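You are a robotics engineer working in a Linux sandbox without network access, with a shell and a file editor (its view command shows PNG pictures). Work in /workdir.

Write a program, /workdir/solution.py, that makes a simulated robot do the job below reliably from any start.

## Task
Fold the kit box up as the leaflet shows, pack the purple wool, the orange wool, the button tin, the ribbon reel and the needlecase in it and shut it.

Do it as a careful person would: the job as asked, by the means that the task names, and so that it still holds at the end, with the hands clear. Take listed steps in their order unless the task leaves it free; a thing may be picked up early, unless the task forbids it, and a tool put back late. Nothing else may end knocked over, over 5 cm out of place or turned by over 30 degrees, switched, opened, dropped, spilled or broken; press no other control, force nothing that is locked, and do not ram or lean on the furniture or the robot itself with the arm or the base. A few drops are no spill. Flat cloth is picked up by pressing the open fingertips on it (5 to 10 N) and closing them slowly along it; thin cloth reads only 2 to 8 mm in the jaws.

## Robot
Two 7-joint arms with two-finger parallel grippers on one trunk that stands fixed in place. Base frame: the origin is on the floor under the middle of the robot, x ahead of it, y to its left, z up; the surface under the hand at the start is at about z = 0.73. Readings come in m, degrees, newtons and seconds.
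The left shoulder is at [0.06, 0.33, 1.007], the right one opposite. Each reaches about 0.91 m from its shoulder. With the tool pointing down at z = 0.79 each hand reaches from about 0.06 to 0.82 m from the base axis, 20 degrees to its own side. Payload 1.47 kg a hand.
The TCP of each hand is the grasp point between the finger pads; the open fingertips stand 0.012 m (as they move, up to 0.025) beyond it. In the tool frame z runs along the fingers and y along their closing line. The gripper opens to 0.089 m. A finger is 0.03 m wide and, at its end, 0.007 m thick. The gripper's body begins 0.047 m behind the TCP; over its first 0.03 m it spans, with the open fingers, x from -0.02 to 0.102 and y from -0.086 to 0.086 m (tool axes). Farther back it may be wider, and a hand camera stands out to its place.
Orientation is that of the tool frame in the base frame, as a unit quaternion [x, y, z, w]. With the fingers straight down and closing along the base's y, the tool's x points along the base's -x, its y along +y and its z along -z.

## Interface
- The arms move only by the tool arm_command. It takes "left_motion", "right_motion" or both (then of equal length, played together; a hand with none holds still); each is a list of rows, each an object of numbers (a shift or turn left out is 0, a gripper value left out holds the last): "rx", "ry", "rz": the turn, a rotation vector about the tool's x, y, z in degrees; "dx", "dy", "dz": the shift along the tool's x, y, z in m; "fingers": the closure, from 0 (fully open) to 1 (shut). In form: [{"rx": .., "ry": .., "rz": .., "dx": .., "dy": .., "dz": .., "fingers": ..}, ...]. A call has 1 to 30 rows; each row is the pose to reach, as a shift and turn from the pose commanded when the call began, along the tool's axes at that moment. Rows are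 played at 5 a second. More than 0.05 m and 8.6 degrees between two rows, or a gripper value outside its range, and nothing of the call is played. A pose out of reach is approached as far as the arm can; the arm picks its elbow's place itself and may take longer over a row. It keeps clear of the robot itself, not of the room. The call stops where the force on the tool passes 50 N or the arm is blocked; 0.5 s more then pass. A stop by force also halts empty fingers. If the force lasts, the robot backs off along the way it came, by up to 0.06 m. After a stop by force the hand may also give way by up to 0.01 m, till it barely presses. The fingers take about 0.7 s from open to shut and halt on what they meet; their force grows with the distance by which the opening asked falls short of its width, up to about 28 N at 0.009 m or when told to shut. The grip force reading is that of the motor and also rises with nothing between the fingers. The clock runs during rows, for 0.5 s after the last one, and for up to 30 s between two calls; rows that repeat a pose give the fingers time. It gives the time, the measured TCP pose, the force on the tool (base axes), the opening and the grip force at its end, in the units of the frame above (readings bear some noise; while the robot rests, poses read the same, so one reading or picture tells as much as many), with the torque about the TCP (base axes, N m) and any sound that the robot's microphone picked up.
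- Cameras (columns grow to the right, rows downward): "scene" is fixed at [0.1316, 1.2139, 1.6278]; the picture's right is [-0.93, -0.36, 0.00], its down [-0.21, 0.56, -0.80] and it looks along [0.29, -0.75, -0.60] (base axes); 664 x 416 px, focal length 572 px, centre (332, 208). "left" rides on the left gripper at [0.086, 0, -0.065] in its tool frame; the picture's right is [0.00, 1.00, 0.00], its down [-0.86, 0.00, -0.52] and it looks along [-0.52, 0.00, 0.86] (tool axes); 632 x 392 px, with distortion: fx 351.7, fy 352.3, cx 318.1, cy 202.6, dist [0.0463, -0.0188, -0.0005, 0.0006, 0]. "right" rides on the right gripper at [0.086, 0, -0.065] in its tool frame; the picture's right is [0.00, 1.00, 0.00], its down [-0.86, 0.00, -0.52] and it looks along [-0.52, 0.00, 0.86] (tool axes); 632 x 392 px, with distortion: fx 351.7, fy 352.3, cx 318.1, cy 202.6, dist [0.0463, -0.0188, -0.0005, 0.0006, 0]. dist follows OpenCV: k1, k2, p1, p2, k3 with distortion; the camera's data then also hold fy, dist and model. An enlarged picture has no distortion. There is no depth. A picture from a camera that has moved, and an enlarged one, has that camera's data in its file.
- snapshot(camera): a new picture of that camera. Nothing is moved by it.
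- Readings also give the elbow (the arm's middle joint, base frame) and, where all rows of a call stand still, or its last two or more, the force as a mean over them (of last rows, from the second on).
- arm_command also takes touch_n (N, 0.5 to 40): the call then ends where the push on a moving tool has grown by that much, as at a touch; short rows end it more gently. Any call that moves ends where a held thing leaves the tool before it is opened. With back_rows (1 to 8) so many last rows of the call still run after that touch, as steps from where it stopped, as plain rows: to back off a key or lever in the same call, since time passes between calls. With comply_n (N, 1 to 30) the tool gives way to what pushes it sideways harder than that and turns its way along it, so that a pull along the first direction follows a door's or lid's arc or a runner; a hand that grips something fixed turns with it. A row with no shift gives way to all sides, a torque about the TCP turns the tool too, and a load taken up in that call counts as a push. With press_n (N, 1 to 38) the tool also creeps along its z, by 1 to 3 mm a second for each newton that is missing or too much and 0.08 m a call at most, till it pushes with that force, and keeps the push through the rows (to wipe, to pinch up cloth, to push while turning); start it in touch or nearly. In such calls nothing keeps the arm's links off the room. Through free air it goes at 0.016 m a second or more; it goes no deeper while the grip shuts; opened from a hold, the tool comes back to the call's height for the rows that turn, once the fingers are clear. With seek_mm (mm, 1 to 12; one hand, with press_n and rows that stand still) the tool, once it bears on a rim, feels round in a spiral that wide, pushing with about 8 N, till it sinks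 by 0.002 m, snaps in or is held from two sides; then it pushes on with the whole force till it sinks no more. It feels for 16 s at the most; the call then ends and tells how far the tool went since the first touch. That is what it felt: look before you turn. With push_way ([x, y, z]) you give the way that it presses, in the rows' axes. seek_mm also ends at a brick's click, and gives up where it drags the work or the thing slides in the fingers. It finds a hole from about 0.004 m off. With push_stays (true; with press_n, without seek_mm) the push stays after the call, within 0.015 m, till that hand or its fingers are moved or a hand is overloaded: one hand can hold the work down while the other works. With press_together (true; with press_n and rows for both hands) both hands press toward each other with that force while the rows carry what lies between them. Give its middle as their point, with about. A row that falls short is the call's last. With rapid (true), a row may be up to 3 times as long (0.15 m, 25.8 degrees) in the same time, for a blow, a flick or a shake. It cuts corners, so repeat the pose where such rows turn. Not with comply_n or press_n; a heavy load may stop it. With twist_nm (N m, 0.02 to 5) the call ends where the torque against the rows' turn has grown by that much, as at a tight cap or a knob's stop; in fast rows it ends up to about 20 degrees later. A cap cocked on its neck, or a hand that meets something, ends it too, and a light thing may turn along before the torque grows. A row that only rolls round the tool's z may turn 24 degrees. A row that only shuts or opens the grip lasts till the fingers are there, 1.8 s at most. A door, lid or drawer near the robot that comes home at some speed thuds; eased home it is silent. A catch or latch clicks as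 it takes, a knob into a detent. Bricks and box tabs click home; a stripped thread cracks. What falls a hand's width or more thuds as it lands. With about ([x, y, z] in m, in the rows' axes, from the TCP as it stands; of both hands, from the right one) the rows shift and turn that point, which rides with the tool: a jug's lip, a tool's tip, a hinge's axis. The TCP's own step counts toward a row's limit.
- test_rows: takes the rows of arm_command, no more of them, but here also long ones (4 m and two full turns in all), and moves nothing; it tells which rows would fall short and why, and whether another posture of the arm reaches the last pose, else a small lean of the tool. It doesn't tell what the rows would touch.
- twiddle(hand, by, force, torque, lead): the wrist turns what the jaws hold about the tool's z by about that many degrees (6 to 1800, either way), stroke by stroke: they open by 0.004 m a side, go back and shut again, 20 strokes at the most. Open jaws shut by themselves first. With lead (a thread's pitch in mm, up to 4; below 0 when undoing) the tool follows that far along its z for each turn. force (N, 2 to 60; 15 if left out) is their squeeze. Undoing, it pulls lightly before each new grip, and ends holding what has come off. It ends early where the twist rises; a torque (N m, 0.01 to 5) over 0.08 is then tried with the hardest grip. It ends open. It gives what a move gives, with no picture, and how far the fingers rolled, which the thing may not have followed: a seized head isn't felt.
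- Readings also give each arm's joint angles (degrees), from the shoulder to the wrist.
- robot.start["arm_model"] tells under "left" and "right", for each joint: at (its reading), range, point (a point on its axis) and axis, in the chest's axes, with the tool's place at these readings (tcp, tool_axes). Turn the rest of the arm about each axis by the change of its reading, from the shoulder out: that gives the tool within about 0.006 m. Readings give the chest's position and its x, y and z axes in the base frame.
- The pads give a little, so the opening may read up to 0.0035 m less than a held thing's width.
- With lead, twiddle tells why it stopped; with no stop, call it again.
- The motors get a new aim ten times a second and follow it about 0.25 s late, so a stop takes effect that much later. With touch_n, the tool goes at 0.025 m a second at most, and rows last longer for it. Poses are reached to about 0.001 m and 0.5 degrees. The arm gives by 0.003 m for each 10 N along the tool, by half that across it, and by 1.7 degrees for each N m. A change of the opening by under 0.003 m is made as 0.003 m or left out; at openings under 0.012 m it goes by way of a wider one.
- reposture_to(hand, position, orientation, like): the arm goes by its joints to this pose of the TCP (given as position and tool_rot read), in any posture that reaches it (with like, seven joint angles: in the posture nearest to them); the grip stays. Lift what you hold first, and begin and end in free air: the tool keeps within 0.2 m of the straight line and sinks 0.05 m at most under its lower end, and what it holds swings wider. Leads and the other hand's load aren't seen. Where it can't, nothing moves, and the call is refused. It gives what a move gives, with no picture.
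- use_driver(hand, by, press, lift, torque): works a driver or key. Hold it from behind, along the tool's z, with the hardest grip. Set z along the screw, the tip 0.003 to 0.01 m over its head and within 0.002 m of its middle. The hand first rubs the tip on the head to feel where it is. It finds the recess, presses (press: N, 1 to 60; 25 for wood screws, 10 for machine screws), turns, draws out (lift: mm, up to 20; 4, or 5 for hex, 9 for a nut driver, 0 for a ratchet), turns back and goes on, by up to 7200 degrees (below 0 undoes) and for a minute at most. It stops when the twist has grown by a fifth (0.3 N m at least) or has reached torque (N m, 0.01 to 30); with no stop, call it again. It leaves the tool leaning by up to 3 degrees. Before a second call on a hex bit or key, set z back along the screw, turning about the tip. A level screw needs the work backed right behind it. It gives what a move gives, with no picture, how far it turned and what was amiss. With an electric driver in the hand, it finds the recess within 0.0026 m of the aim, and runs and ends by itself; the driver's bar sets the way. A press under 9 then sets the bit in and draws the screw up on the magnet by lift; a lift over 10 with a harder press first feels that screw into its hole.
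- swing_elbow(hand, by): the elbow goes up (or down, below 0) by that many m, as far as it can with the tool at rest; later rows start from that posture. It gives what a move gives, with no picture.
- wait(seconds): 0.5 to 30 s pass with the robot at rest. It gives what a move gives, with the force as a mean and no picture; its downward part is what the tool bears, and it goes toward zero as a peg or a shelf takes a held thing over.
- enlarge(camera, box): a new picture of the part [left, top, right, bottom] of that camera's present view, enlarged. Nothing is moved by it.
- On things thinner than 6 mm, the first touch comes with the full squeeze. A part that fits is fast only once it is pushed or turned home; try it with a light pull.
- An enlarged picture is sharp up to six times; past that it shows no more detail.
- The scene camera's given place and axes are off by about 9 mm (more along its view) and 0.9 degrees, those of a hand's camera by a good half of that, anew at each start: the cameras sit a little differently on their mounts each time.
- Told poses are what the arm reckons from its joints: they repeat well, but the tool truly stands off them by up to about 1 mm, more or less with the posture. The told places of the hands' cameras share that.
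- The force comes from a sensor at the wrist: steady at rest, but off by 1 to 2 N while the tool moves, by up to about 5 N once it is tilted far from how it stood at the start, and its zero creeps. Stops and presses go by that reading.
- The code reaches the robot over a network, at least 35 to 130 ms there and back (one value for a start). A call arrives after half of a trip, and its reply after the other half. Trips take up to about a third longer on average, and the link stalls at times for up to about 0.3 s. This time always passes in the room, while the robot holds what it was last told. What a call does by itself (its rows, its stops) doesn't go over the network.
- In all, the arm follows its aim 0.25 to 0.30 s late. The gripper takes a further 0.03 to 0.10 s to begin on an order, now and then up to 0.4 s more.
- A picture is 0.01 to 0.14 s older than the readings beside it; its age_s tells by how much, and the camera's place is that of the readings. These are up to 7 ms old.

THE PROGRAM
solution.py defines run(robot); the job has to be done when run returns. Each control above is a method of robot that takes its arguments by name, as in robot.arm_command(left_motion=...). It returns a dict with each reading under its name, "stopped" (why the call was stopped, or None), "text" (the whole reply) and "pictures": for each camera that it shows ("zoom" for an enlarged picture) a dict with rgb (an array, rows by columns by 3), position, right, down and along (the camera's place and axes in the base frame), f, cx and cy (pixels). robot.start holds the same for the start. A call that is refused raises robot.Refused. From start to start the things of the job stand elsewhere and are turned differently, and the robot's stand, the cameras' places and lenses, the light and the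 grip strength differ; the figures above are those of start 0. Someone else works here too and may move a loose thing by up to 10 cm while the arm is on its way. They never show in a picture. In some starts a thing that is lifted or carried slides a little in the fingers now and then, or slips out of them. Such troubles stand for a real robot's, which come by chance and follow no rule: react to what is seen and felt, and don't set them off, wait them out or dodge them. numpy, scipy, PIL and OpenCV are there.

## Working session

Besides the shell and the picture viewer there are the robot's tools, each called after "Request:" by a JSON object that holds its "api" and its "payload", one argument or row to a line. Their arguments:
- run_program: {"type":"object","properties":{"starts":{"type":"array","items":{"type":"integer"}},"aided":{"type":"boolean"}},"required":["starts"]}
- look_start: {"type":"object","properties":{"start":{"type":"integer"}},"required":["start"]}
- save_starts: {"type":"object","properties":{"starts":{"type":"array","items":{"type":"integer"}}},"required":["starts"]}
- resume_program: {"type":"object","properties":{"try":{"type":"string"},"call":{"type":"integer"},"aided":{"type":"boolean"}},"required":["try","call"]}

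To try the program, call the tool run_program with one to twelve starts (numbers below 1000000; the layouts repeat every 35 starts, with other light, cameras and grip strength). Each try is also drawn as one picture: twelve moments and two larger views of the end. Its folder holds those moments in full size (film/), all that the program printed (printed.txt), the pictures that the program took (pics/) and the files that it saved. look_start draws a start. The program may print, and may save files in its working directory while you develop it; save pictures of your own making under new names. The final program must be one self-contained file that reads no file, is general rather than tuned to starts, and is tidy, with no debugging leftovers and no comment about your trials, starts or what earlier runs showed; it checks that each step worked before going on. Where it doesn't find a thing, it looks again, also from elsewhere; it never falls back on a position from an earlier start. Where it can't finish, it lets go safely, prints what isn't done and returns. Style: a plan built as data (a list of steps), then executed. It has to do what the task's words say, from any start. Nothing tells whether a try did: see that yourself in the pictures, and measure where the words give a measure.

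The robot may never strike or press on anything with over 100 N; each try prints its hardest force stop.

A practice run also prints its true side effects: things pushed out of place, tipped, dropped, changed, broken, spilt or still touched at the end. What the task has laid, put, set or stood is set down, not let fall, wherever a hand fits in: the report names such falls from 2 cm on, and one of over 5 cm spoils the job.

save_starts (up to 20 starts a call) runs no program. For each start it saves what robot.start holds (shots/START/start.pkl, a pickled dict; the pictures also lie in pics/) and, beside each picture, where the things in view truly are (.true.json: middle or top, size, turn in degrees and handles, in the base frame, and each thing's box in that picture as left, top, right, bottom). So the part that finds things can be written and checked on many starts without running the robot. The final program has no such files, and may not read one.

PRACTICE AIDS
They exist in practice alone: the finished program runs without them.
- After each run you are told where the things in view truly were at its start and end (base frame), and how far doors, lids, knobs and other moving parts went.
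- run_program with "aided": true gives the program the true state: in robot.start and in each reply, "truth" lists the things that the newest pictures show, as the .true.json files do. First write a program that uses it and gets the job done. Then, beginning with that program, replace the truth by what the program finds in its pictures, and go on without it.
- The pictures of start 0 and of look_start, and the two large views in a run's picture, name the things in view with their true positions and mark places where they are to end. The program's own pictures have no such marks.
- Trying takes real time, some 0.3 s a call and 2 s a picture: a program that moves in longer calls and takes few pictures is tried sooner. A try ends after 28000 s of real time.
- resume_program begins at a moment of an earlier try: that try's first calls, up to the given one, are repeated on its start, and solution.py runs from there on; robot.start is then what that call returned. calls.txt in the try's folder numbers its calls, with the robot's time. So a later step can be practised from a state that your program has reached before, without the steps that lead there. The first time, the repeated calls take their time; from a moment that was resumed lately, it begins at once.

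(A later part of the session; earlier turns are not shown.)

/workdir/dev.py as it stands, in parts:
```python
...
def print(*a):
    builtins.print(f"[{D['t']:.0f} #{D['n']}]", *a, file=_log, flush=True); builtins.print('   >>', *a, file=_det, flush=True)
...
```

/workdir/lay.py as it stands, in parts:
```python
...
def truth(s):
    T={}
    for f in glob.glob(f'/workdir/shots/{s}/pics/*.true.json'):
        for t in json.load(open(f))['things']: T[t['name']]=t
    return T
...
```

Request:
{"api": "run_program", "payload": {
  "starts": [0,6,8,30],
  "aided": true
}}

```text
start 0: the program ran to its end; ended at 455 s after 270 calls; force stops 0; side effects: none; picture: runs/048_start0/film.png
truly, at the start (base frame, m): kit box middle [0.49, 0.285, 0.731], turned -51.0 degrees; purple wool middle [0.818, -0.112, 0.739], turned 170.0 degrees; kit box inside top [0.492, 0.286, 0.733], turned -51.0 degrees; orange wool middle [0.544, 0.045, 0.739], turned -166.0 degrees; button tin middle [0.778, 0.006, 0.739], turned -100.0 degrees; ribbon reel middle [0.631, 0.019, 0.738], turned 132.0 degrees; needlecase middle [0.426, 0.045, 0.738], turned -86.0 degrees; kit box front wall middle [0.411, 0.221, 0.731], turned to -0.0 degrees (shut 90.0, open 0.0); kit box wall top middle [0.39, 0.204, 0.731], turned to -0.0 degrees (shut 90.0, open 0.0); kit box left front ear middle [0.335, 0.315, 0.731], turned to -0.0 degrees (shut 90.0, open 0.0); kit box inner wall middle [0.368, 0.187, 0.731], turned to -0.0 degrees (shut 90.0, open 0.0); kit box left side middle [0.414, 0.379, 0.731], turned to 0.0 degrees (shut 90.0, open 0.0); kit box right front ear middle [0.486, 0.126, 0.731], turned to -0.0 degrees (shut 90.0, open 0.0); kit box right side middle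 [0.566, 0.19, 0.731], turned to 0.0 degrees (shut 90.0, open 0.0); kit box back wall middle [0.569, 0.348, 0.731], turned to -0.0 degrees (shut 90.0, open 0.0); kit box left back ear middle [0.493, 0.442, 0.731], turned to 0.0 degrees (shut 90.0, open 0.0)
truly, at the end (base frame, m): kit box middle [0.465, 0.168, 0.731], turned -6.0 degrees; purple wool middle [0.818, -0.112, 0.739], turned 170.0 degrees; kit box inside top [0.465, 0.169, 0.733], turned -6.0 degrees; orange wool middle [0.572, -0.151, 0.739], turned 177.0 degrees; button tin middle [0.778, 0.006, 0.739], turned -100.0 degrees; ribbon reel middle [0.644, -0.046, 0.738], turned 126.0 degrees; needlecase middle [0.42, -0.092, 0.738], turned -98.0 degrees; kit box right front ear middle [0.526, 0.086, 0.758], turned to 85.9 degrees (shut 90.0, open 0.0); kit box left front ear middle [0.389, 0.099, 0.758], turned to 85.5 degrees (shut 90.0, open 0.0); kit box front wall middle [0.455, 0.067, 0.732], turned to 0.1 degrees (shut 90.0, open 0.0); kit box wall top middle [0.453, 0.039, 0.732], turned to -0.0 degrees (shut 90.0, open 0.0); kit box right side middle [0.563, 0.158, 0.756], turned to 86.3 degrees (shut 90.0, open 0.0); kit box left side middle [0.367, 0.177, 0.756], turned to 85.7 degrees (shut 90.0, open 0.0); kit box back wall middle [0.475, 0.268, 0.732], turned to 0.0 degrees (shut 90.0, open 0.0); kit box inner wall middle [0.45, 0.012, 0.732], turned to 0.0 degrees (shut 90.0, open 0.0); kit box right back ear middle [0.589, 0.25, 0.755], turned to -39.8 degrees (shut 90.0, open 0.0)
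truly, parts that move: kit box front wall turns from 90 (shut) to 0 (open) degrees: -0 at the start, -0 to 0.1 on the way, 0.1 at the end; kit box wall top turns from 90 (shut) to 0 (open) degrees: -0 at the start, -0.2 to -0 on the way, -0 at the end; kit box left front ear turns from 90 (shut) to 0 (open) degrees: -0 at the start, -74.9 to 151.6 on the way, 85.5 at the end; kit box inner wall turns from 90 (shut) to 0 (open) degrees: -0 at the start, -0 to 0.2 on the way, 0 at the end; kit box left side turns from 90 (shut) to 0 (open) degrees: 0 at the start, 0 to 159.9 on the way, 85.7 at the end; kit box right front ear turns from 90 (shut) to 0 (open) degrees: -0 at the start, -77.2 to 152 on the way, 85.9 at the end; kit box right side turns from 90 (shut) to 0 (open) degrees: 0 at the start, 0 to 160.6 on the way, 86.3 at the end; kit box back wall turns from 90 (shut) to 0 (open) degrees: -0 at the start, -0 to 0.2 on the way, 0 at the end

start 6: the program ran to its end; ended at 436 s after 236 calls; force stops 0; side effects: none; picture: runs/048_start6/film.png
truly, at the start (base frame, m): kit box middle [0.567, 0.165, 0.731], turned 125.0 degrees; purple wool middle [0.823, -0.2, 0.739], turned -36.0 degrees; kit box inside top [0.566, 0.164, 0.733], turned 125.0 degrees; orange wool middle [0.566, -0.246, 0.739], turned 44.0 degrees; button tin middle [0.562, -0.085, 0.739], turned -52.0 degrees; ribbon reel middle [0.705, -0.165, 0.738], turned 30.0 degrees; needlecase middle [0.717, -0.055, 0.738], turned -47.0 degrees; kit box right back ear middle [0.415, 0.205, 0.731], turned to 0.0 degrees (shut 90.0, open 0.0); kit box back wall middle [0.485, 0.106, 0.731], turned to -0.0 degrees (shut 90.0, open 0.0); kit box right lid wing middle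 [0.34, 0.139, 0.731], turned to 0.0 degrees (shut 90.0, open 0.0); kit box lid middle [0.406, 0.051, 0.731], turned to 0.0 degrees (shut 90.0, open 0.0); kit box right side middle [0.497, 0.264, 0.731], turned to 0.0 degrees (shut 90.0, open 0.0); kit box lid flap middle [0.332, -0.002, 0.731], turned to 0.0 degrees (shut 90.0, open 0.0); kit box left back ear middle [0.555, 0.008, 0.731], turned to 0.0 degrees (shut 90.0, open 0.0); kit box left lid wing middle [0.468, -0.041, 0.731], turned to 0.0 degrees (shut 90.0, open 0.0); kit box right front ear middle [0.581, 0.323, 0.731], turned to -0.0 degrees (shut 90.0, open 0.0)
truly, at the end (base frame, m): kit box middle [0.472, 0.166, 0.732], turned -4.0 degrees; purple wool middle [0.823, -0.2, 0.739], turned -36.0 degrees; kit box inside top [0.473, 0.167, 0.733], turned -4.0 degrees; button tin middle [0.558, -0.088, 0.739], turned -52.0 degrees; ribbon reel middle [0.705, -0.165, 0.738], turned 30.0 degrees; needlecase middle [0.717, -0.055, 0.738], turned -47.0 degrees; kit box right front ear middle [0.536, 0.086, 0.758], turned to 86.4 degrees (shut 90.0, open 0.0); kit box left front ear middle [0.396, 0.096, 0.76], turned to 86.1 degrees (shut 90.0, open 0.0); kit box front wall middle [0.465, 0.065, 0.732], turned to 0.0 degrees (shut 90.0, open 0.0); kit box wall top middle [0.464, 0.037, 0.732], turned to -0.0 degrees (shut 90.0, open 0.0); kit box right side middle [0.57, 0.159, 0.756], turned to 86.8 degrees (shut 90.0, open 0.0); kit box inner wall middle [0.462, 0.01, 0.732], turned to 0.0 degrees (shut 90.0, open 0.0); kit box left side middle [0.373, 0.173, 0.756], turned to 81.5 degrees (shut 90.0, open 0.0); kit box back wall middle [0.479, 0.267, 0.732], turned to -0.0 degrees (shut 90.0, open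 0.0); kit box left back ear middle [0.371, 0.272, 0.754], turned to -18.6 degrees (shut 90.0, open 0.0); kit box right back ear middle [0.594, 0.252, 0.755], turned to -40.4 degrees (shut 90.0, open 0.0)
truly, parts that move: kit box right back ear turns from 90 (shut) to 0 (open) degrees: 0 at the start, -78 to 0.2 on the way, -40.4 at the end; kit box back wall turns from 90 (shut) to 0 (open) degrees: -0 at the start, -0 to 0.3 on the way, -0 at the end; kit box right lid wing turns from 90 (shut) to 0 (open) degrees: 0 at the start, 0 to 0 on the way, -0 at the end; kit box lid turns from 90 (shut) to 0 (open) degrees: 0 at the start, -0.1 to 0.1 on the way, -0.1 at the end; kit box right side turns from 90 (shut) to 0 (open) degrees: 0 at the start, 0 to 160.9 on the way, 86.8 at the end; kit box lid flap turns from 90 (shut) to 0 (open) degrees: 0 at the start, -0.4 to 0 on the way, -0.4 at the end; kit box left back ear turns from 90 (shut) to 0 (open) degrees: 0 at the start, -44.4 to 0.2 on the way, -18.6 at the end; kit box left lid wing turns from 90 (shut) to 0 (open) degrees: 0 at the start, 0 to 0 on the way, 0 at the end

start 8: the program ran to its end; ended at 277 s after 181 calls; force stops 0; side effects: none; picture: runs/048_start8/film.png
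truly, at the start (base frame, m): kit box middle [0.447, 0.132, 0.731], turned 24.0 degrees; purple wool middle [0.614, -0.101, 0.739], turned 137.0 degrees; kit box inside top [0.446, 0.134, 0.733], turned 24.0 degrees; orange wool middle [0.764, -0.165, 0.739], turned -13.0 degrees; button tin middle [0.55, -0.238, 0.739], turned 137.0 degrees; ribbon reel middle [0.687, -0.264, 0.738], turned 145.0 degrees; needlecase middle [0.83, -0.079, 0.738], turned 155.0 degrees; kit box front wall middle [0.488, 0.039, 0.731], turned to -0.0 degrees (shut 90.0, open 0.0); kit box wall top middle [0.499, 0.014, 0.731], turned to -0.0 degrees (shut 90.0, open 0.0); kit box left side middle [0.336, 0.083, 0.731], turned to 0.0 degrees (shut 90.0, open 0.0); kit box back wall middle [0.406, 0.225, 0.731], turned to -0.0 degrees (shut 90.0, open 0.0); kit box right side middle [0.558, 0.181, 0.731], turned to 0.0 degrees (shut 90.0, open 0.0); kit box inner wall middle [0.51, -0.011, 0.731], turned to -0.0 degrees (shut 90.0, open 0.0); kit box left front ear middle [0.377, -0.01, 0.731], turned to -0.0 degrees (shut 90.0, open 0.0); kit box right front ear middle [0.599, 0.087, 0.731], turned to -0.0 degrees (shut 90.0, open 0.0); kit box left back ear middle [0.296, 0.176, 0.731], turned to 0.0 degrees (shut 90.0, open 0.0)
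truly, at the end (base frame, m): kit box middle [0.489, 0.164, 0.732], turned -2.0 degrees; purple wool middle [0.614, -0.101, 0.739], turned 137.0 degrees; kit box inside top [0.489, 0.166, 0.733], turned -2.0 degrees; orange wool middle [0.764, -0.165, 0.739], turned -13.0 degrees; button tin middle [0.55, -0.238, 0.739], turned 137.0 degrees; ribbon reel middle [0.687, -0.264, 0.738], turned 145.0 degrees; needlecase middle [0.83, -0.079, 0.738], turned 155.0 degrees; kit box inner wall middle [0.483, 0.008, 0.732], turned to 0.0 degrees (shut 90.0, open 0.0); kit box wall top middle [0.484, 0.035, 0.732], turned to -0.0 degrees (shut 90.0, open 0.0); kit box front wall middle [0.485, 0.063, 0.732], turned to 0.0 degrees (shut 90.0, open 0.0); kit box left front ear middle [0.364, 0.067, 0.732], turned to 0.1 degrees (shut 90.0, open 0.0); kit box right front ear middle [0.606, 0.057, 0.732], turned to 0.0 degrees (shut 90.0, open 0.0); kit box back wall middle [0.494, 0.265, 0.732], turned to -0.0 degrees (shut 90.0, open 0.0); kit box left back ear middle [0.373, 0.27, 0.732], turned to 0.1 degrees (shut 90.0, open 0.0); kit box lid middle [0.498, 0.361, 0.731], turned to 0.0 degrees (shut 90.0, open 0.0); kit box right back ear middle [0.615, 0.26, 0.732], turned to 1.1 degrees (shut 90.0, open 0.0)
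truly, parts that move: kit box front wall turns from 90 (shut) to 0 (open) degrees: -0 at the start, -0 to -0 on the way, 0 at the end; kit box wall top turns from 90 (shut) to 0 (open) degrees: -0 at the start, -0 to -0 on the way, -0 at the end; kit box left side turns from 90 (shut) to 0 (open) degrees: 0 at the start, 0 to 0.2 on the way, 0.2 at the end; kit box back wall turns from 90 (shut) to 0 (open) degrees: -0 at the start, -0 to -0 on the way, -0 at the end; kit box right side turns from 90 (shut) to 0 (open) degrees: 0 at the start, 0 to 0.1 on the way, 0.1 at the end; kit box inner wall turns from 90 (shut) to 0 (open) degrees: -0 at the start, -0 to -0 on the way, 0 at the end; kit box left front ear turns from 90 (shut) to 0 (open) degrees: -0 at the start, -0.1 to 0.1 on the way, 0.1 at the end; kit box right front ear turns from 90 (shut) to 0 (open) degrees: -0 at the start, -0 to 0.1 on the way, 0 at the end

start 30: the program ran to its end; ended at 48 s after 34 calls; force stops 0; side effects: none; picture: runs/048_start30/film.png
truly, at the start (base frame, m): kit box middle [0.628, 0.341, 0.731], turned 18.0 degrees; purple wool middle [0.495, 0.123, 0.739], turned 26.0 degrees; kit box inside top [0.628, 0.342, 0.733], turned 18.0 degrees; orange wool middle [0.67, 0.028, 0.739], turned 109.0 degrees; button tin middle [0.538, -0.004, 0.739], turned 9.0 degrees; ribbon reel middle [0.785, 0.03, 0.738], turned -176.0 degrees; needlecase middle [0.702, -0.064, 0.738], turned 65.0 degrees; kit box left side middle [0.513, 0.304, 0.731], turned to 0.0 degrees (shut 90.0, open 0.0); kit box left back ear middle [0.482, 0.4, 0.731], turned to 0.0 degrees (shut 90.0, open 0.0); kit box left front ear middle [0.544, 0.206, 0.731], turned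 to -0.0 degrees (shut 90.0, open 0.0); kit box back wall middle [0.597, 0.437, 0.731], turned to -0.0 degrees (shut 90.0, open 0.0); kit box left lid wing middle [0.462, 0.498, 0.731], turned to 0.0 degrees (shut 90.0, open 0.0); kit box front wall middle [0.659, 0.244, 0.731], turned to -0.0 degrees (shut 90.0, open 0.0); kit box wall top middle [0.668, 0.218, 0.731], turned to -0.0 degrees (shut 90.0, open 0.0); kit box lid middle [0.568, 0.529, 0.731], turned to 0.0 degrees (shut 90.0, open 0.0); kit box inner wall middle [0.676, 0.192, 0.731], turned to -0.0 degrees (shut 90.0, open 0.0)
truly, at the end (base frame, m): kit box middle [0.628, 0.341, 0.731], turned 18.0 degrees; purple wool middle [0.495, 0.123, 0.739], turned 26.0 degrees; kit box inside top [0.628, 0.342, 0.733], turned 18.0 degrees; orange wool middle [0.67, 0.028, 0.739], turned 109.0 degrees; button tin middle [0.538, -0.091, 0.739], turned 0.0 degrees; ribbon reel middle [0.785, 0.03, 0.738], turned -176.0 degrees; needlecase middle [0.702, -0.064, 0.738], turned 65.0 degrees; kit box inner wall middle [0.676, 0.192, 0.731], turned to -0.0 degrees (shut 90.0, open 0.0); kit box wall top middle [0.668, 0.218, 0.731], turned to -0.0 degrees (shut 90.0, open 0.0); kit box left front ear middle [0.544, 0.206, 0.731], turned to -0.0 degrees (shut 90.0, open 0.0); kit box front wall middle [0.659, 0.244, 0.731], turned to -0.0 degrees (shut 90.0, open 0.0); kit box left back ear middle [0.482, 0.4, 0.731], turned to 0.0 degrees (shut 90.0, open 0.0); kit box left lid wing middle [0.462, 0.498, 0.731], turned to 0.0 degrees (shut 90.0, open 0.0); kit box right front ear middle [0.775, 0.28, 0.731], turned to -0.0 degrees (shut 90.0, open 0.0); kit box left side middle [0.513, 0.304, 0.731], turned to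 0.0 degrees (shut 90.0, open 0.0); kit box lid middle [0.568, 0.529, 0.731], turned to 0.0 degrees (shut 90.0, open 0.0)
truly, parts that move: kit box left side turns from 90 (shut) to 0 (open) degrees: 0 at the start, 0 to 0 on the way, 0 at the end; kit box left back ear turns from 90 (shut) to 0 (open) degrees: 0 at the start, 0 to 0 on the way, 0 at the end; kit box left front ear turns from 90 (shut) to 0 (open) degrees: -0 at the start, -0 to -0 on the way, -0 at the end; kit box back wall turns from 90 (shut) to 0 (open) degrees: -0 at the start, -0 to -0 on the way, -0 at the end; kit box left lid wing turns from 90 (shut) to 0 (open) degrees: 0 at the start, 0 to 0 on the way, 0 at the end; kit box front wall turns from 90 (shut) to 0 (open) degrees: -0 at the start, -0 to -0 on the way, -0 at the end; kit box wall top turns from 90 (shut) to 0 (open) degrees: -0 at the start, -0 to -0 on the way, -0 at the end; kit box lid turns from 90 (shut) to 0 (open) degrees: 0 at the start, 0 to 0 on the way, 0 at the end
```

```bash
cd /workdir; for s in 30 8 0; do echo "### $s"; cut -c1-150 runs/048_start$s/log.txt | head -60; done
```

```text
### 30
[0 #0] == find the flat box (cpu 0)
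[11 #5]   fit 633 350 18.1 err(8.0 7.0 0.1) 1135 / 1740
[11 #5] == make room for folding (cpu 1)
[22 #14]   thing button tin [539.  -2.   0.] err(1.4 1.7 -9.0)
[42 #30]   thing orange wool [668.  28. 108.] err(1.0 1.7 -0.6)
[45 #31] make room for folding: a pose is out of reach
[48 #34]   ~~~~~~^^^^^
  File "solution.py", line 1098, in let_go
    job.arms.rise(hand, 200)
    ~~~~~~~~~~~~~^^^^^^^^^^^
  File "solution.py", line 500, in rise
    self.go(hand, raised(self.aim[hand], missing), step=45, dwell=1)
    ~~~~~~~^^^^^^^^^^^^^^^^^^^^^^^^^^^^^^^^^^^^^^^^^^^^^^^^^^^^^^^^^
  File "solution.py", line 486, in go
    return self.move(**manner, **{hand: route})
           ~~~~~~~~~^^^^^^^^^^^^^^^^^^^^^^^^^^^
  File "solution.py", line 482, in move
    return self.play({hand: path[1:] + path[-1:] * dwell for hand, path in paths.items()},
           ~~~~~~~~~^^^^^^^^^^^^^^^^^^^^^^^^^^^^^^^^^^^^^^^^^^^^^^^^^^^^^^^^^^^^^^^^^^^^^^
                     **({'touch_n': touch} if touch else {}))
                     ^^^^^^^^^^^^^^^^^^^^^^^^^^^^^^^^^^^^^^^^
  File "solution.py", line 460, in play
    raise Trouble('a pose is out of reach')
<run_path>.Trouble: a pose is out of reach

[48 #34] end s-=0 e-+=0 e--=-0 bac=-0 w-=0 fro=-0 top=-0 lid=0 inn=-0 fla=0 w+=0 e+-=-0
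### 8
[0 #0] == find the flat box (cpu 0)
[10 #5]   fit 444 147 24.0 err(3.0 15.4 -0.0) 1005 / 1870
[10 #5] == make room for folding (cpu 1)
[16 #9] == lay the blank square (cpu 1)
[36 #21]   fit 479 185 0.7 err(-2.1 15.2 0.7) 950 / 1875
[57 #35]   fit 489 180 -2.0 err(-1.3 14.6 0.0) 935 / 1820
[78 #49]   fit 487 180 -2.0 err(-1.1 15.5 -0.0) 960 / 1855
[99 #63]   fit 486 179 -2.4 err(-2.1 14.8 0.6) 945 / 1850
[99 #63] lay the blank square: the blank does not come to lie square
[123 #79]   fit 488 179 -2.2 err(-1.6 15.4 -0.2) 955 / 1860
[145 #93]   fit 488 180 -2.3 err(-1.8 14.6 0.7) 925 / 1825
[166 #107]   fit 487 179 -2.5 err(-2.0 14.9 0.5) 920 / 1850
[187 #121]   fit 488 181 -2.4 err(-1.3 14.5 0.6) 970 / 1860
[187 #121] lay the blank square: the blank does not come to lie square
[210 #137]   fit 488 181 -2.6 err(-2.3 14.4 0.4) 900 / 1830
[231 #151]   fit 487 180 -2.4 err(-2.7 15.1 0.6) 915 / 1830
[252 #165]   fit 488 180 -2.1 err(-1.9 15.0 -0.1) 940 / 1845
[274 #179]   fit 488 179 -2.2 err(-2.0 15.1 -0.2) 940 / 1845
[274 #179] lay the blank square: the blank does not come to lie square
[277 #181] Not done: lay the blank square; measure the blank; raise the side walls; turn in the front ears; raise the front wall; roll the front wall 
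[277 #181] end fro=0 top=-0 s-=0 bac=-0 s+=0 inn=0 e--=0 e+-=0 e-+=0 e++=1 fla=0 w+=0 lid=0 w-=0
### 0
[0 #0] == find the flat box (cpu 0)
[10 #5]   fit 498 285 -51.6 err(4.9 6.1 -0.6) 860 / 1700
[10 #5] == make room for folding (cpu 1)
[21 #14]   thing ribbon reel [632.  20.  28.] err(0.4 -1.4 75.9)
[42 #31]   thing orange wool [544.  43.  14.] err(0.7 2.0 0.0)
[63 #48]   thing orange wool [540. -92.   3.] err(0.1 2.3 0.4)
[86 #65]   thing needlecase [423.  46.  94.] err(-1.3 -3.1 0.2)
[104 #77] == lay the blank square (cpu 4)
[126 #89]   fit 445 193 -30.6 err(4.5 3.9 -0.6) 945 / 1885
[146 #101]   fit 467 166 -10.8 err(6.3 2.6 -0.8) 940 / 1865
[168 #115]   fit 483 170 -5.5 err(5.5 3.0 -0.5) 910 / 1820
[168 #115] == measure the blank (cpu 5)
[193 #133]   fit 477 168 -5.0 err(-0.5 0.2 -0.0) 4335 / 4885
[193 #133] == raise the side walls (cpu 6)
[204 #140]   fit 478 169 -5.0 err(0.1 -0.2 -0.0) 775 / 845
[254 #162]   fit 479 168 -5.3 err(-0.1 -0.6 -0.3) 525 / 925
[254 #162]   fold ('side', 1) 93.0 true 91.6
[254 #162]   fold ('side', -1) 90.0 true 90.8
[254 #162] == turn in the front ears (cpu 8)
[267 #170]   fit 474 168 -5.6 err(-1.0 1.7 0.4) 940 / 1200
[302 #184]   fit 474 169 -5.6 err(-2.6 2.3 0.4) 910 / 1210
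[302 #184]   fold ('ear', 1, -1) 72.0 true 86.1
[302 #184]   fold ('ear', -1, -1) 87.0 true 85.8
[302 #184] == raise the front wall (cpu 9)
[339 #202] raise the front wall: the edge slips off the finger
[358 #215]   fit 470 169 -5.6 err(-2.0 1.8 0.4) 955 / 1250
[393 #233] raise the front wall: the edge slips off the finger
[412 #246]   fit 467 169 -5.6 err(-2.4 2.1 0.4) 940 / 1230
[447 #264] raise the front wall: the edge slips off the finger
[455 #270] Not done: raise the front wall; roll the front wall over and lock it; turn in the back ears; fold the wings; fold the flap; raise the back 
[455 #270] end fro=0 top=-0 e--=86 inn=0 s-=86 e+-=86 s+=86 bac=0 e-+=-36 w-=0 lid=-0 e++=-40 fla=0 w+=-0
```

```bash
cd /workdir && wc -l src/*; sed -n '10,40p' runs/048_start30/detail.txt | grep -v ">>" | cut -c1-230; echo; grep -v ">>" runs/048_start0/detail.txt | sed -n '78,90p;184,203p' | cut -c1-200; cut -c1-150 runs/048_start6/log.txt | head -32
```

```text
  140 src/1_model.py
  217 src/2_vision.py
  157 src/3_arms.py
  341 src/4_job.py
  265 src/5_fold.py
 1120 total
#7 15.7 travel:509<survey:642
#8 16.8 travel:514<survey:642 w88.8
#9 16.8 look:436<survey:643
#10 18.2 travel:514<survey:642 w88.8
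#11 18.2 look:436<survey:643
#12 20.6 travel:509<approach:682
#13 21.6 travel:514<approach:682 w88.8
#14 21.6 look:436<approach:683
#15 23.1 pick_up:700<put_aside:746 w75.2
#16 24.7 pick_up:701<put_aside:746 w74.8
#17 26.6 fingers:489<pick_up:703 w46.7
#18 27.4 pick_up:705<put_aside:746 w46.7 BUT[536 -3 34 y8 t0]
#19 29.1 put_aside:747<make_room:759 w46.4 BUT[538 -90 21 y0 t4]
#20 30.6 set_down:712<put_aside:748 w46.4 BUT[538 -91 10 y0 t4] STOP row 4 (right hand): the force on the tool changed by as much as 
#21 32.2 fingers:489<set_down:714 w67.2 BUT[538 -91 9 y0 t0]
#22 33.5 rise:500<set_down:715 w67.2
#23 34.5 rise:500<travel:505 w67.2
#24 36.6 travel:509<survey:642
#25 37.6 travel:514<survey:642 w88.8
#26 37.6 look:436<survey:643
#27 39.1 travel:514<survey:642 w88.8
#28 39.1 look:436<survey:643
#29 41.6 travel:514<approach:682 w88.8
#30 41.6 look:436<approach:683
#31 44.7 pick_up:700<put_aside:746 w81.6 right hand out of reach, approached as far as the arm can: row 8 (row 8: the arm is stretched; short by 0.003 m and 8.0 degrees)
#32 45.9 fingers:489<let_go:1097 w88.8
#33 47.4 fingers:489<let_go:1097 w88.8
#34 48.3 rise:500<let_go:1098 w88.8 right hand out of reach, approached as far as the arm can: row 1 (row 1: the arm is stretched; short by 0.032 m and 0.0 degrees)

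#78 107.1 travel:514<square_blank:833 w0.0
#79 109.0 travel:514<square_blank:833 w0.0
#80 110.4 square_blank:834 w0.0 w0.0
#81 111.8 square_blank:835 L(-0 -0 1) w0.0 R(-0 -1 2) w0.0
#82 113.5 square_blank:836 L(-3 1 3) w0.0 R(1 -3 4) w0.0 KIT[492 289 2 y-52 t0]
#83 117.5 square_blank:837 L(-1 4 9) w0.0 w0.0 KIT[440 192 2 y-30 t0]
#84 118.9 square_blank:838 w0.0 w0.0
#85 119.9 rise:500<travel:505 w0.0
#86 122.1 travel:514<find_blank:794 w88.9
#87 123.1 rise:500<travel:505 w0.0
#88 125.5 travel:514<find_blank:796 w88.9
#89 125.5 look:436<find_blank:797
#90 128.4 travel:514<square_blank:833 w0.0
#184 302.5 look:436<look_at_box:572
#185 306.1 travel:509<lift_edge:883 L(-0 -1 30)
#186 307.9 travel:514<lift_edge:883 L(-1 -1 30) w16.9
#187 309.5 lift_edge:885<crease_front:947 L(-1 -1 31) w16.9 STOP row 4 (right hand): the force on the tool changed by as much as 
#188 310.7 lift_edge:888<crease_front:947 L(-1 -1 30) R(-1 -3 6) w17.3
#189 312.7 press:494<lift_edge:889 L(-1 -1 30) R(-1 -3 6) w17.3
#190 316.5 lift_edge:893<crease_front:947 L(-1 -1 31) w16.9
#191 317.5 rise:500<travel:505 L(-1 -1 31) w16.9
#192 319.2 travel:514<lift_edge:883 L(-1 -1 31) w16.9
#193 320.5 lift_edge:885<crease_front:947 L(-1 -1 30) w16.9 STOP row 4 (right hand): the force on the tool changed by as much as 
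#194 321.7 lift_edge:888<crease_front:947 L(-1 -1 30) R(-1 -2 6) w17.3
#195 323.7 press:494<lift_edge:889 L(-1 -1 30) R(-1 -3 5) w17.3
#196 327.6 lift_edge:893<crease_front:947 L(-1 -1 30) w16.9
#197 328.6 rise:500<travel:505 L(-1 -1 31) w16.9
#198 330.2 travel:514<lift_edge:883 L(-1 -1 31) w16.9
#199 331.5 lift_edge:885<crease_front:947 L(-1 -1 31) w16.9 STOP row 4 (right hand): the force on the tool changed by as much as 
#200 332.7 lift_edge:888<crease_front:947 L(-1 -1 30) R(-1 -3 7) w17.3
#201 334.7 press:494<lift_edge:889 L(-1 -1 30) R(-1 -3 6) w17.3
#202 338.7 lift_edge:893<crease_front:947 L(-1 -1 31) w16.9
#203 340.7 press:494<unpin:599 L(1 -0 5) w0.0 KIT[472 167 1 y-6 t0]
[0 #0] == find the flat box (cpu 0)
[10 #5]   fit 563 167 125.3 err(3.7 2.5 0.3) 1700 / 1775
[10 #5] == make room for folding (cpu 1)
[21 #14]   thing button tin [559. -87.   0.] err(-0.2 -3.5 52.0)
[36 #26] == lay the blank square (cpu 2)
[67 #40]   fit 466 143 90.0 err(2.1 4.5 -0.0) 1385 / 1540
[93 #53]   fit 398 196 24.6 err(-1.9 4.3 -0.4) 1395 / 1590
[115 #65]   fit 480 175 -0.4 err(-4.1 3.3 -0.4) 1800 / 1870
[136 #79]   fit 481 170 -3.4 err(-3.8 3.1 -0.4) 1800 / 1855
[136 #79] lay the blank square: the blank does not come to lie square
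[139 #81] == measure the blank (cpu 5)
[164 #99]   fit 485 167 -3.6 err(-0.0 -0.3 -0.6) 4585 / 5090
[164 #99] == raise the side walls (cpu 6)
[176 #106]   fit 486 167 -3.5 err(0.3 -1.0 -0.5) 775 / 845
[227 #128]   fit 488 167 -3.9 err(-0.1 -1.0 0.1) 655 / 960
[227 #128]   fold ('side', 1) 93.0 true 91.9
[227 #128]   fold ('side', -1) 90.0 true 86.8
[227 #128] == turn in the front ears (cpu 7)
[242 #136]   fit 483 167 -4.2 err(0.1 2.5 -0.2) 980 / 1440
[281 #150]   fit 483 164 -4.2 err(-0.2 -1.0 -0.2) 1025 / 1215
[281 #150]   fold ('ear', 1, -1) 84.0 true 86.6
[281 #150]   fold ('ear', -1, -1) 78.0 true 86.3
[281 #150] == raise the front wall (cpu 9)
[318 #168] raise the front wall: the edge slips off the finger
[337 #181]   fit 479 165 -4.2 err(-0.0 -0.5 -0.2) 1155 / 1455
[372 #199] raise the front wall: the edge slips off the finger
[391 #212]   fit 476 166 -4.2 err(-0.2 -0.2 -0.2) 1160 / 1515
[428 #230] raise the front wall: the edge slips off the finger
[436 #236] Not done: raise the front wall; roll the front wall over and lock it; turn in the back ears; fold the wings; fold the flap; raise the back 
[436 #236] end e++=-40 bac=-0 w+=-0 lid=-0 s+=87 fla=-0 e-+=-19 w-=0 e+-=86 s-=82 fro=0 e--=86 inn=0 top=-0
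```

```bash
cd /workdir && for s in 0 15 29 3 30 5 6 9; do echo "# $s $(python3 -c "
from lay import *
b=truth($s)['kit box'];print(b['centre'][:2],b['yaw'])")"; grep -h "press\|dragged\|SHORT" runs/047_start$s/log.txt | cut -c1-110; done
```

```text
# 0 [0.49, 0.285] -51.0
[25] press: L -1.8,-4.2,11.3 R 0.5,-3.4,7.4 LBE=-0 LLW=0 [0.491, 0.285, 0.731] -51.0 tilt 0
[28] dragged: L 4.0,8.5,23.5 R -2.7,-1.5,5.3 FW=1 LBE=1 LFE=1 RBE=0 RFE=1 [0.455, 0.199, 0.732] -25.0 tilt 0
[36] press: L -9.4,-2.8,23.5 R -1.3,-2.4,7.7 IW=0 LBE=-0 RFE=-0 WT=0 [0.452, 0.197, 0.731] -24.0 tilt 0
[38] dragged: L -6.1,6.0,28.6 R -2.8,-2.3,7.3  [0.466, 0.188, 0.731] -8.0 tilt 0
[46] press: L -3.2,-2.8,22.1 R -2.2,-1.9,7.0  [0.466, 0.188, 0.731] -7.0 tilt 0
[47] dragged: L 3.8,7.0,19.3 R -2.4,-2.2,7.1  [0.469, 0.189, 0.731] -3.0 tilt 0
# 15 [0.485, 0.183] -42.0
[23] press: L -2.9,-3.2,11.8 R 0.1,-2.3,5.7 LBE=-0 LLW=0 [0.485, 0.183, 0.731] -43.0 tilt 0
[26] dragged: L 4.1,11.3,32.7 R -1.6,-2.0,5.8  [0.478, 0.192, 0.732] -10.0 tilt 0
[34] press: L -2.1,-3.2,16.3 R -0.6,-1.8,3.9  [0.477, 0.189, 0.731] -9.0 tilt 0
[35] dragged: L 4.4,4.9,16.4 R -1.7,-2.1,5.7  [0.473, 0.189, 0.731] -4.0 tilt 0
[43] press: L -5.3,-2.7,29.4 R -1.0,-0.4,4.1  [0.472, 0.189, 0.731] -4.0 tilt 0
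[44] dragged: L 2.1,4.6,25.7 R -0.6,-2.5,4.7  [0.471, 0.188, 0.731] -2.0 tilt 0
# 29 [0.629, 0.279] 50.0
[22] press: L -1.7,2.1,7.4 R -3.4,0.6,7.1 RBE=-0 RLW=0 [0.629, 0.28, 0.731] 50.0 tilt 0
[25] dragged: L -1.3,3.0,8.6 R 2.5,-3.4,7.9 LBE=0 LLW=0 L=0 RFE=0 [0.598, 0.175, 0.731] 44.0 tilt 0
[33] press: L -2.3,2.4,8.3 R -2.5,0.3,7.7 FW=0 IW=0 LFE=-0 WT=0 [0.598, 0.175, 0.731] 44.0 tilt 0
[37] dragged: L -2.1,2.7,8.8 R 2.1,-3.4,7.3 LBE=0 LLW=0 L=-0 RFE=0 [0.561, 0.152, 0.732] 37.0 tilt 0
[45] press: L -2.2,1.4,8.9 R -4.9,0.5,10.6 FW=0 IW=0 LFE=-0 WT=0 [0.561, 0.152, 0.731] 37.0 tilt 0
[47] dragged: L -2.1,4.1,10.5 R 3.0,-2.8,7.0 LBE=0 LLW=0 L=-0 [0.543, 0.152, 0.732] 31.0 tilt 0
# 3 [0.485, 0.256] 55.0
[24] press: L -2.5,2.2,9.5 R -3.6,-1.4,6.7 RBE=-0 RLW=0 
[27] dragged: L -2.1,3.3,8.6 R 3.0,-3.5,6.8 LBE=0 L=-0 RBE=1 RFE=0 [0.514, 0.186, 0.732] 28.0 tilt 0
[35] press: L -1.6,0.3,6.8 R -3.4,-2.6,9.5 FW=0 IW=-0 RBE=-0 WT=0 [0.514, 0.186, 0.731] 28.0 tilt 0
[37] dragged: L -1.6,2.5,8.0 R 2.4,-3.2,5.1 LBE=0 L=-0 [0.503, 0.176, 0.732] 17.0 tilt 0
[45] press: L -3.3,0.9,8.1 R -3.0,-3.2,10.6 IW=-0 WT=0 [0.503, 0.176, 0.731] 16.0 tilt 0
[47] dragged: L -1.6,2.6,7.3 R 4.0,-3.5,8.2 L=0 [0.488, 0.181, 0.731] 8.0 tilt 0
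# 30 [0.628, 0.341] 18.0
[26] press: L -4.1,0.2,9.4 R -1.6,-1.0,6.4 BW=0 RBE=-0 RLW=0 RS=-0 [0.629, 0.341, 0.731] 18.0 tilt 0
[29] dragged: L -2.0,4.0,10.3 R 4.3,-2.7,9.6 L=-0 [0.503, 0.215, 0.731] 6.0 tilt 0
[38] press: L -4.0,0.5,10.0 R -2.4,-3.2,10.9 IW=0 [0.502, 0.213, 0.731] 6.0 tilt 0
[39] dragged: L 0.8,3.8,9.6 R 4.0,-1.3,9.9  [0.483, 0.197, 0.731] 2.0 tilt 0
[48] press: L -4.2,0.1,11.2 R -1.8,-2.5,11.5  [0.482, 0.197, 0.731] 2.0 tilt 0
[49] dragged: L 1.9,3.0,8.6 R 3.8,1.2,8.2  [0.477, 0.194, 0.731] 0.0 tilt 0
# 5 [0.647, 0.176] 84.0
[24] press: L 0.3,3.3,9.4 R -1.0,1.1,3.4 RBE=-0 RLW=0 RS=-0 [0.648, 0.176, 0.731] 84.0 tilt 0
[29] dragged: L -1.5,4.6,9.3 R 1.1,-1.7,3.7 LBE=0 LLW=0 L=-0 LF=0 RFE=0 [0.655, 0.163, 0.731] 77.0 tilt 0
[38] press: L -0.4,3.6,9.4 R -0.7,0.8,2.8 FW=0 IW=-0 LFE=-0 LS=-0 WT=-0 [0.655, 0.162, 0.731] 77.0 tilt 0
[42] dragged: L -2.3,2.9,9.0 R -0.2,-1.2,3.5 LBE=0 LLW=0 L=-0 LF=0 RFE=0 [0.648, 0.149, 0.731] 70.0 tilt 0
[51] press: L -0.5,3.2,9.0 R -2.4,1.5,5.8 FW=0 IW=-0 LFE=-0 LS=-0 WT=-0 [0.648, 0.149, 0.731] 70.0 tilt 0
[56] dragged: L -1.0,3.5,9.0 R 1.7,-2.3,6.6 LBE=0 LLW=0 L=-0 LF=0 RFE=0 [0.626, 0.144, 0.731] 62.0 tilt 0
SHORT right 0.0484 ['right hand out of reach, approached as far as the arm can: row 6 (row 6: joint 1 at its e
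    if e>0.04 or "out of reach" in r["text"] or "short" in r["text"]: print('SHORT',h,round(e,4),[l for l in r
# 6 [0.567, 0.165] 125.0
[26] press: L 5.2,2.2,17.0 R 0.1,1.2,2.9 IW=-0 RBE=-0 RLW=0 RS=-0 [0.568, 0.165, 0.731] 125.0 tilt 0
[32] dragged: L -3.5,4.5,9.0 R 0.2,-0.7,1.7 LBE=0 LLW=0 L=-0 LF=0 RBE=1 RFE=0 [0.625, 0.201, 0.731] 88.0 tilt 
[40] press: L 0.3,5.4,10.6 R -0.6,1.3,3.9 IW=-0 LFE=-0 LS=-0 RBE=-0 RLW=0 WT=-0 
[46] dragged: L -4.8,4.3,10.4 R -1.4,-1.2,2.8 LBE=0 LLW=0 LF=0 RFE=0 [0.619, 0.199, 0.731] 82.0 tilt 0
[55] press: L 0.3,4.6,9.8 R -2.2,2.5,6.1 IW=0 LFE=-0 LS=-0 WT=0 
[59] dragged: L -2.8,3.6,9.4 R 0.0,-1.8,4.1 LBE=0 LLW=0 LF=0 RFE=0 [0.609, 0.171, 0.731] 67.0 tilt 0
# 9 [0.513, 0.261] 50.0
[26] press: L -3.3,2.3,11.5 R -4.7,0.1,10.2 RBE=-0 RLW=0 RS=-0 
[29] dragged: L -0.7,3.5,8.2 R 3.4,-2.9,7.8 LBE=0 L=-0 RFE=0 [0.531, 0.166, 0.732] 28.0 tilt 0
[37] press: L -3.5,2.0,10.0 R -3.0,-0.6,8.7 FW=0 IW=0 WT=0 [0.531, 0.165, 0.731] 28.0 tilt 0
[39] dragged: L -0.8,3.0,8.2 R 2.0,-2.2,6.4 LBE=0 L=-0 RFE=0 [0.518, 0.16, 0.732] 22.0 tilt 0
[47] press: L -3.9,1.0,9.6 R -3.2,-1.0,9.8 FW=0 IW=0 WT=0 [0.518, 0.16, 0.731] 21.0 tilt 0
[48] dragged: L -2.1,2.9,9.7 R 2.3,-2.2,6.4 LBE=0 L=-0 [0.499, 0.17, 0.732] 13.0 tilt 0
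```

```bash
cd /workdir && grep -v ">>" runs/048_start6/detail.txt | sed -n '100,150p' | cut -c1-170 | sed 's/STOP row.*/TOUCH/'
```

```text
#100 166.4 travel:514<take_hold:617 w89.0
#101 168.7 travel:509<pin:589
#102 171.1 travel:514<pin:589 R(-1 1 -0) w0.0
#103 172.5 pin:590<take_hold:619 R(-1 0 -0) w0.0
#104 174.9 press:494<pin:591 R(-5 -2 26) w0.0
#105 176.0 travel:514<look_at_box:571 w89.0 R(-3 0 35)
#106 176.0 look:436<look_at_box:572
#107 178.2 travel:514<lift_edge:883 w79.7 R(-3 0 36)
#108 179.8 lift_edge:885<raise_sides:914 w79.7 R(-3 0 36) TOUCH
#109 181.1 lift_edge:888<raise_sides:914 L(2 -1 4) w80.3 R(-3 -0 36)
#110 183.1 press:494<lift_edge:889 L(8 -1 1) w81.6 R(-3 0 36)
#111 186.9 lift_edge:893<raise_sides:914 L(7 -1 5) w81.6 R(-3 0 36) s+=60
#112 190.0 bend_over:902<raise_sides:915 L(8 -0 13) w81.6 R(-5 -1 36) s+=139 e+-=-8 e++=-8
#113 195.8 press:494<bend_over:904 L(16 0 19) w86.4 R(-6 -2 36) s+=161 e+-=-78 e++=-78
#114 198.2 bend_over:905<raise_sides:915 w80.6 R(-4 -0 36) s+=92 e++=-41 e+-=-41
#115 199.5 rise:500<travel:505 w80.6 R(-4 0 36)
#116 201.5 travel:514<lift_edge:883 w80.6 R(-5 -1 37)
#117 203.0 lift_edge:885<raise_sides:914 w80.6 R(-4 -1 35) TOUCH
#118 204.2 lift_edge:888<raise_sides:914 L(-4 -0 6) w81.9 R(-4 -1 35)
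#119 206.8 press:494<lift_edge:889 L(-9 -0 8) w82.9 R(-3 -0 34)
#120 208.4 lift_edge:893<raise_sides:914 L(-2 -0 -0) w80.0 R(-3 -0 35) TOUCH
#121 209.3 lift_edge:893<raise_sides:914 L(-11 -1 -1) w81.6 R(-2 0 34) s-=4
#122 212.3 lift_edge:893<raise_sides:914 L(-11 1 11) w84.5 R(-1 1 33) s-=58 KIT[487 168 1 y-4 t0]
#123 215.3 bend_over:902<raise_sides:915 L(-20 0 23) w83.8 R(4 4 33) s-=143 e--=-17 e-+=-17
#124 221.2 press:494<bend_over:904 L(-20 0 20) w83.2 R(4 3 34) s-=151 e--=-44 e-+=-44
#125 223.7 bend_over:905<raise_sides:915 w80.6 R(-2 -0 37) s-=87 e--=-19 e-+=-19
#126 225.5 rise:500<travel:505 w80.6 R(-2 -1 37)
#127 227.3 travel:514<look_at_box:571 w87.0 R(-2 -0 37)
#128 227.3 look:436<look_at_box:572
#129 230.6 press:494<unpin:599 R(1 1 9) w0.0 KIT[483 165 1 y-4 t0]
#130 232.0 rise:500<take_hold:614 R(-1 0 -0) w0.0
#131 233.7 travel:514<take_hold:617 w88.3
#132 236.4 travel:514<pin:589 w0.0
#133 237.9 pin:590<take_hold:619 w0.0
#134 240.3 press:494<pin:591 L(-3 -1 25) w0.0
#135 242.1 travel:514<look_at_box:571 L(-0 -2 29) w88.3
#136 242.1 look:436<look_at_box:572
#137 245.3 travel:509<turn_ears:930 L(-0 -1 29) R(-2 0 -0)
#138 248.5 travel:514<turn_ears:930 L(0 -2 29) R(-1 1 -0) w0.0
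#139 250.8 turn_ears:931 L(-0 -2 29) w0.0 e+-=48
#140 256.6 turn_ears:932 L(-0 -2 29) R(-2 0 -0) w0.0 e+-=153 s+=87
#141 259.8 turn_ears:934 L(0 -1 29) R(-2 0 -0) w0.0 e+-=87
#142 260.8 rise:500<travel:505 L(0 -1 29) R(-1 1 -0) w0.0
#143 264.0 travel:514<turn_ears:930 L(1 -1 29) R(-2 0 -0) w0.0
#144 266.2 turn_ears:931 L(1 -1 29) R(-2 -0 -1) w0.0 e--=49
#145 272.1 turn_ears:932 L(1 -1 29) w0.0 e--=152 s-=82
#146 274.5 turn_ears:934 L(1 -1 28) R(-2 1 -0) w0.0 e--=86
#147 275.6 rise:500<travel:505 L(-1 -1 31) R(-2 0 -0) w0.0
#148 278.6 travel:509<look_at_box:571 L(-0 -1 29)
#149 281.0 travel:514<look_at_box:571 L(-1 -1 30) w89.0
#150 281.0 look:436<look_at_box:572
```

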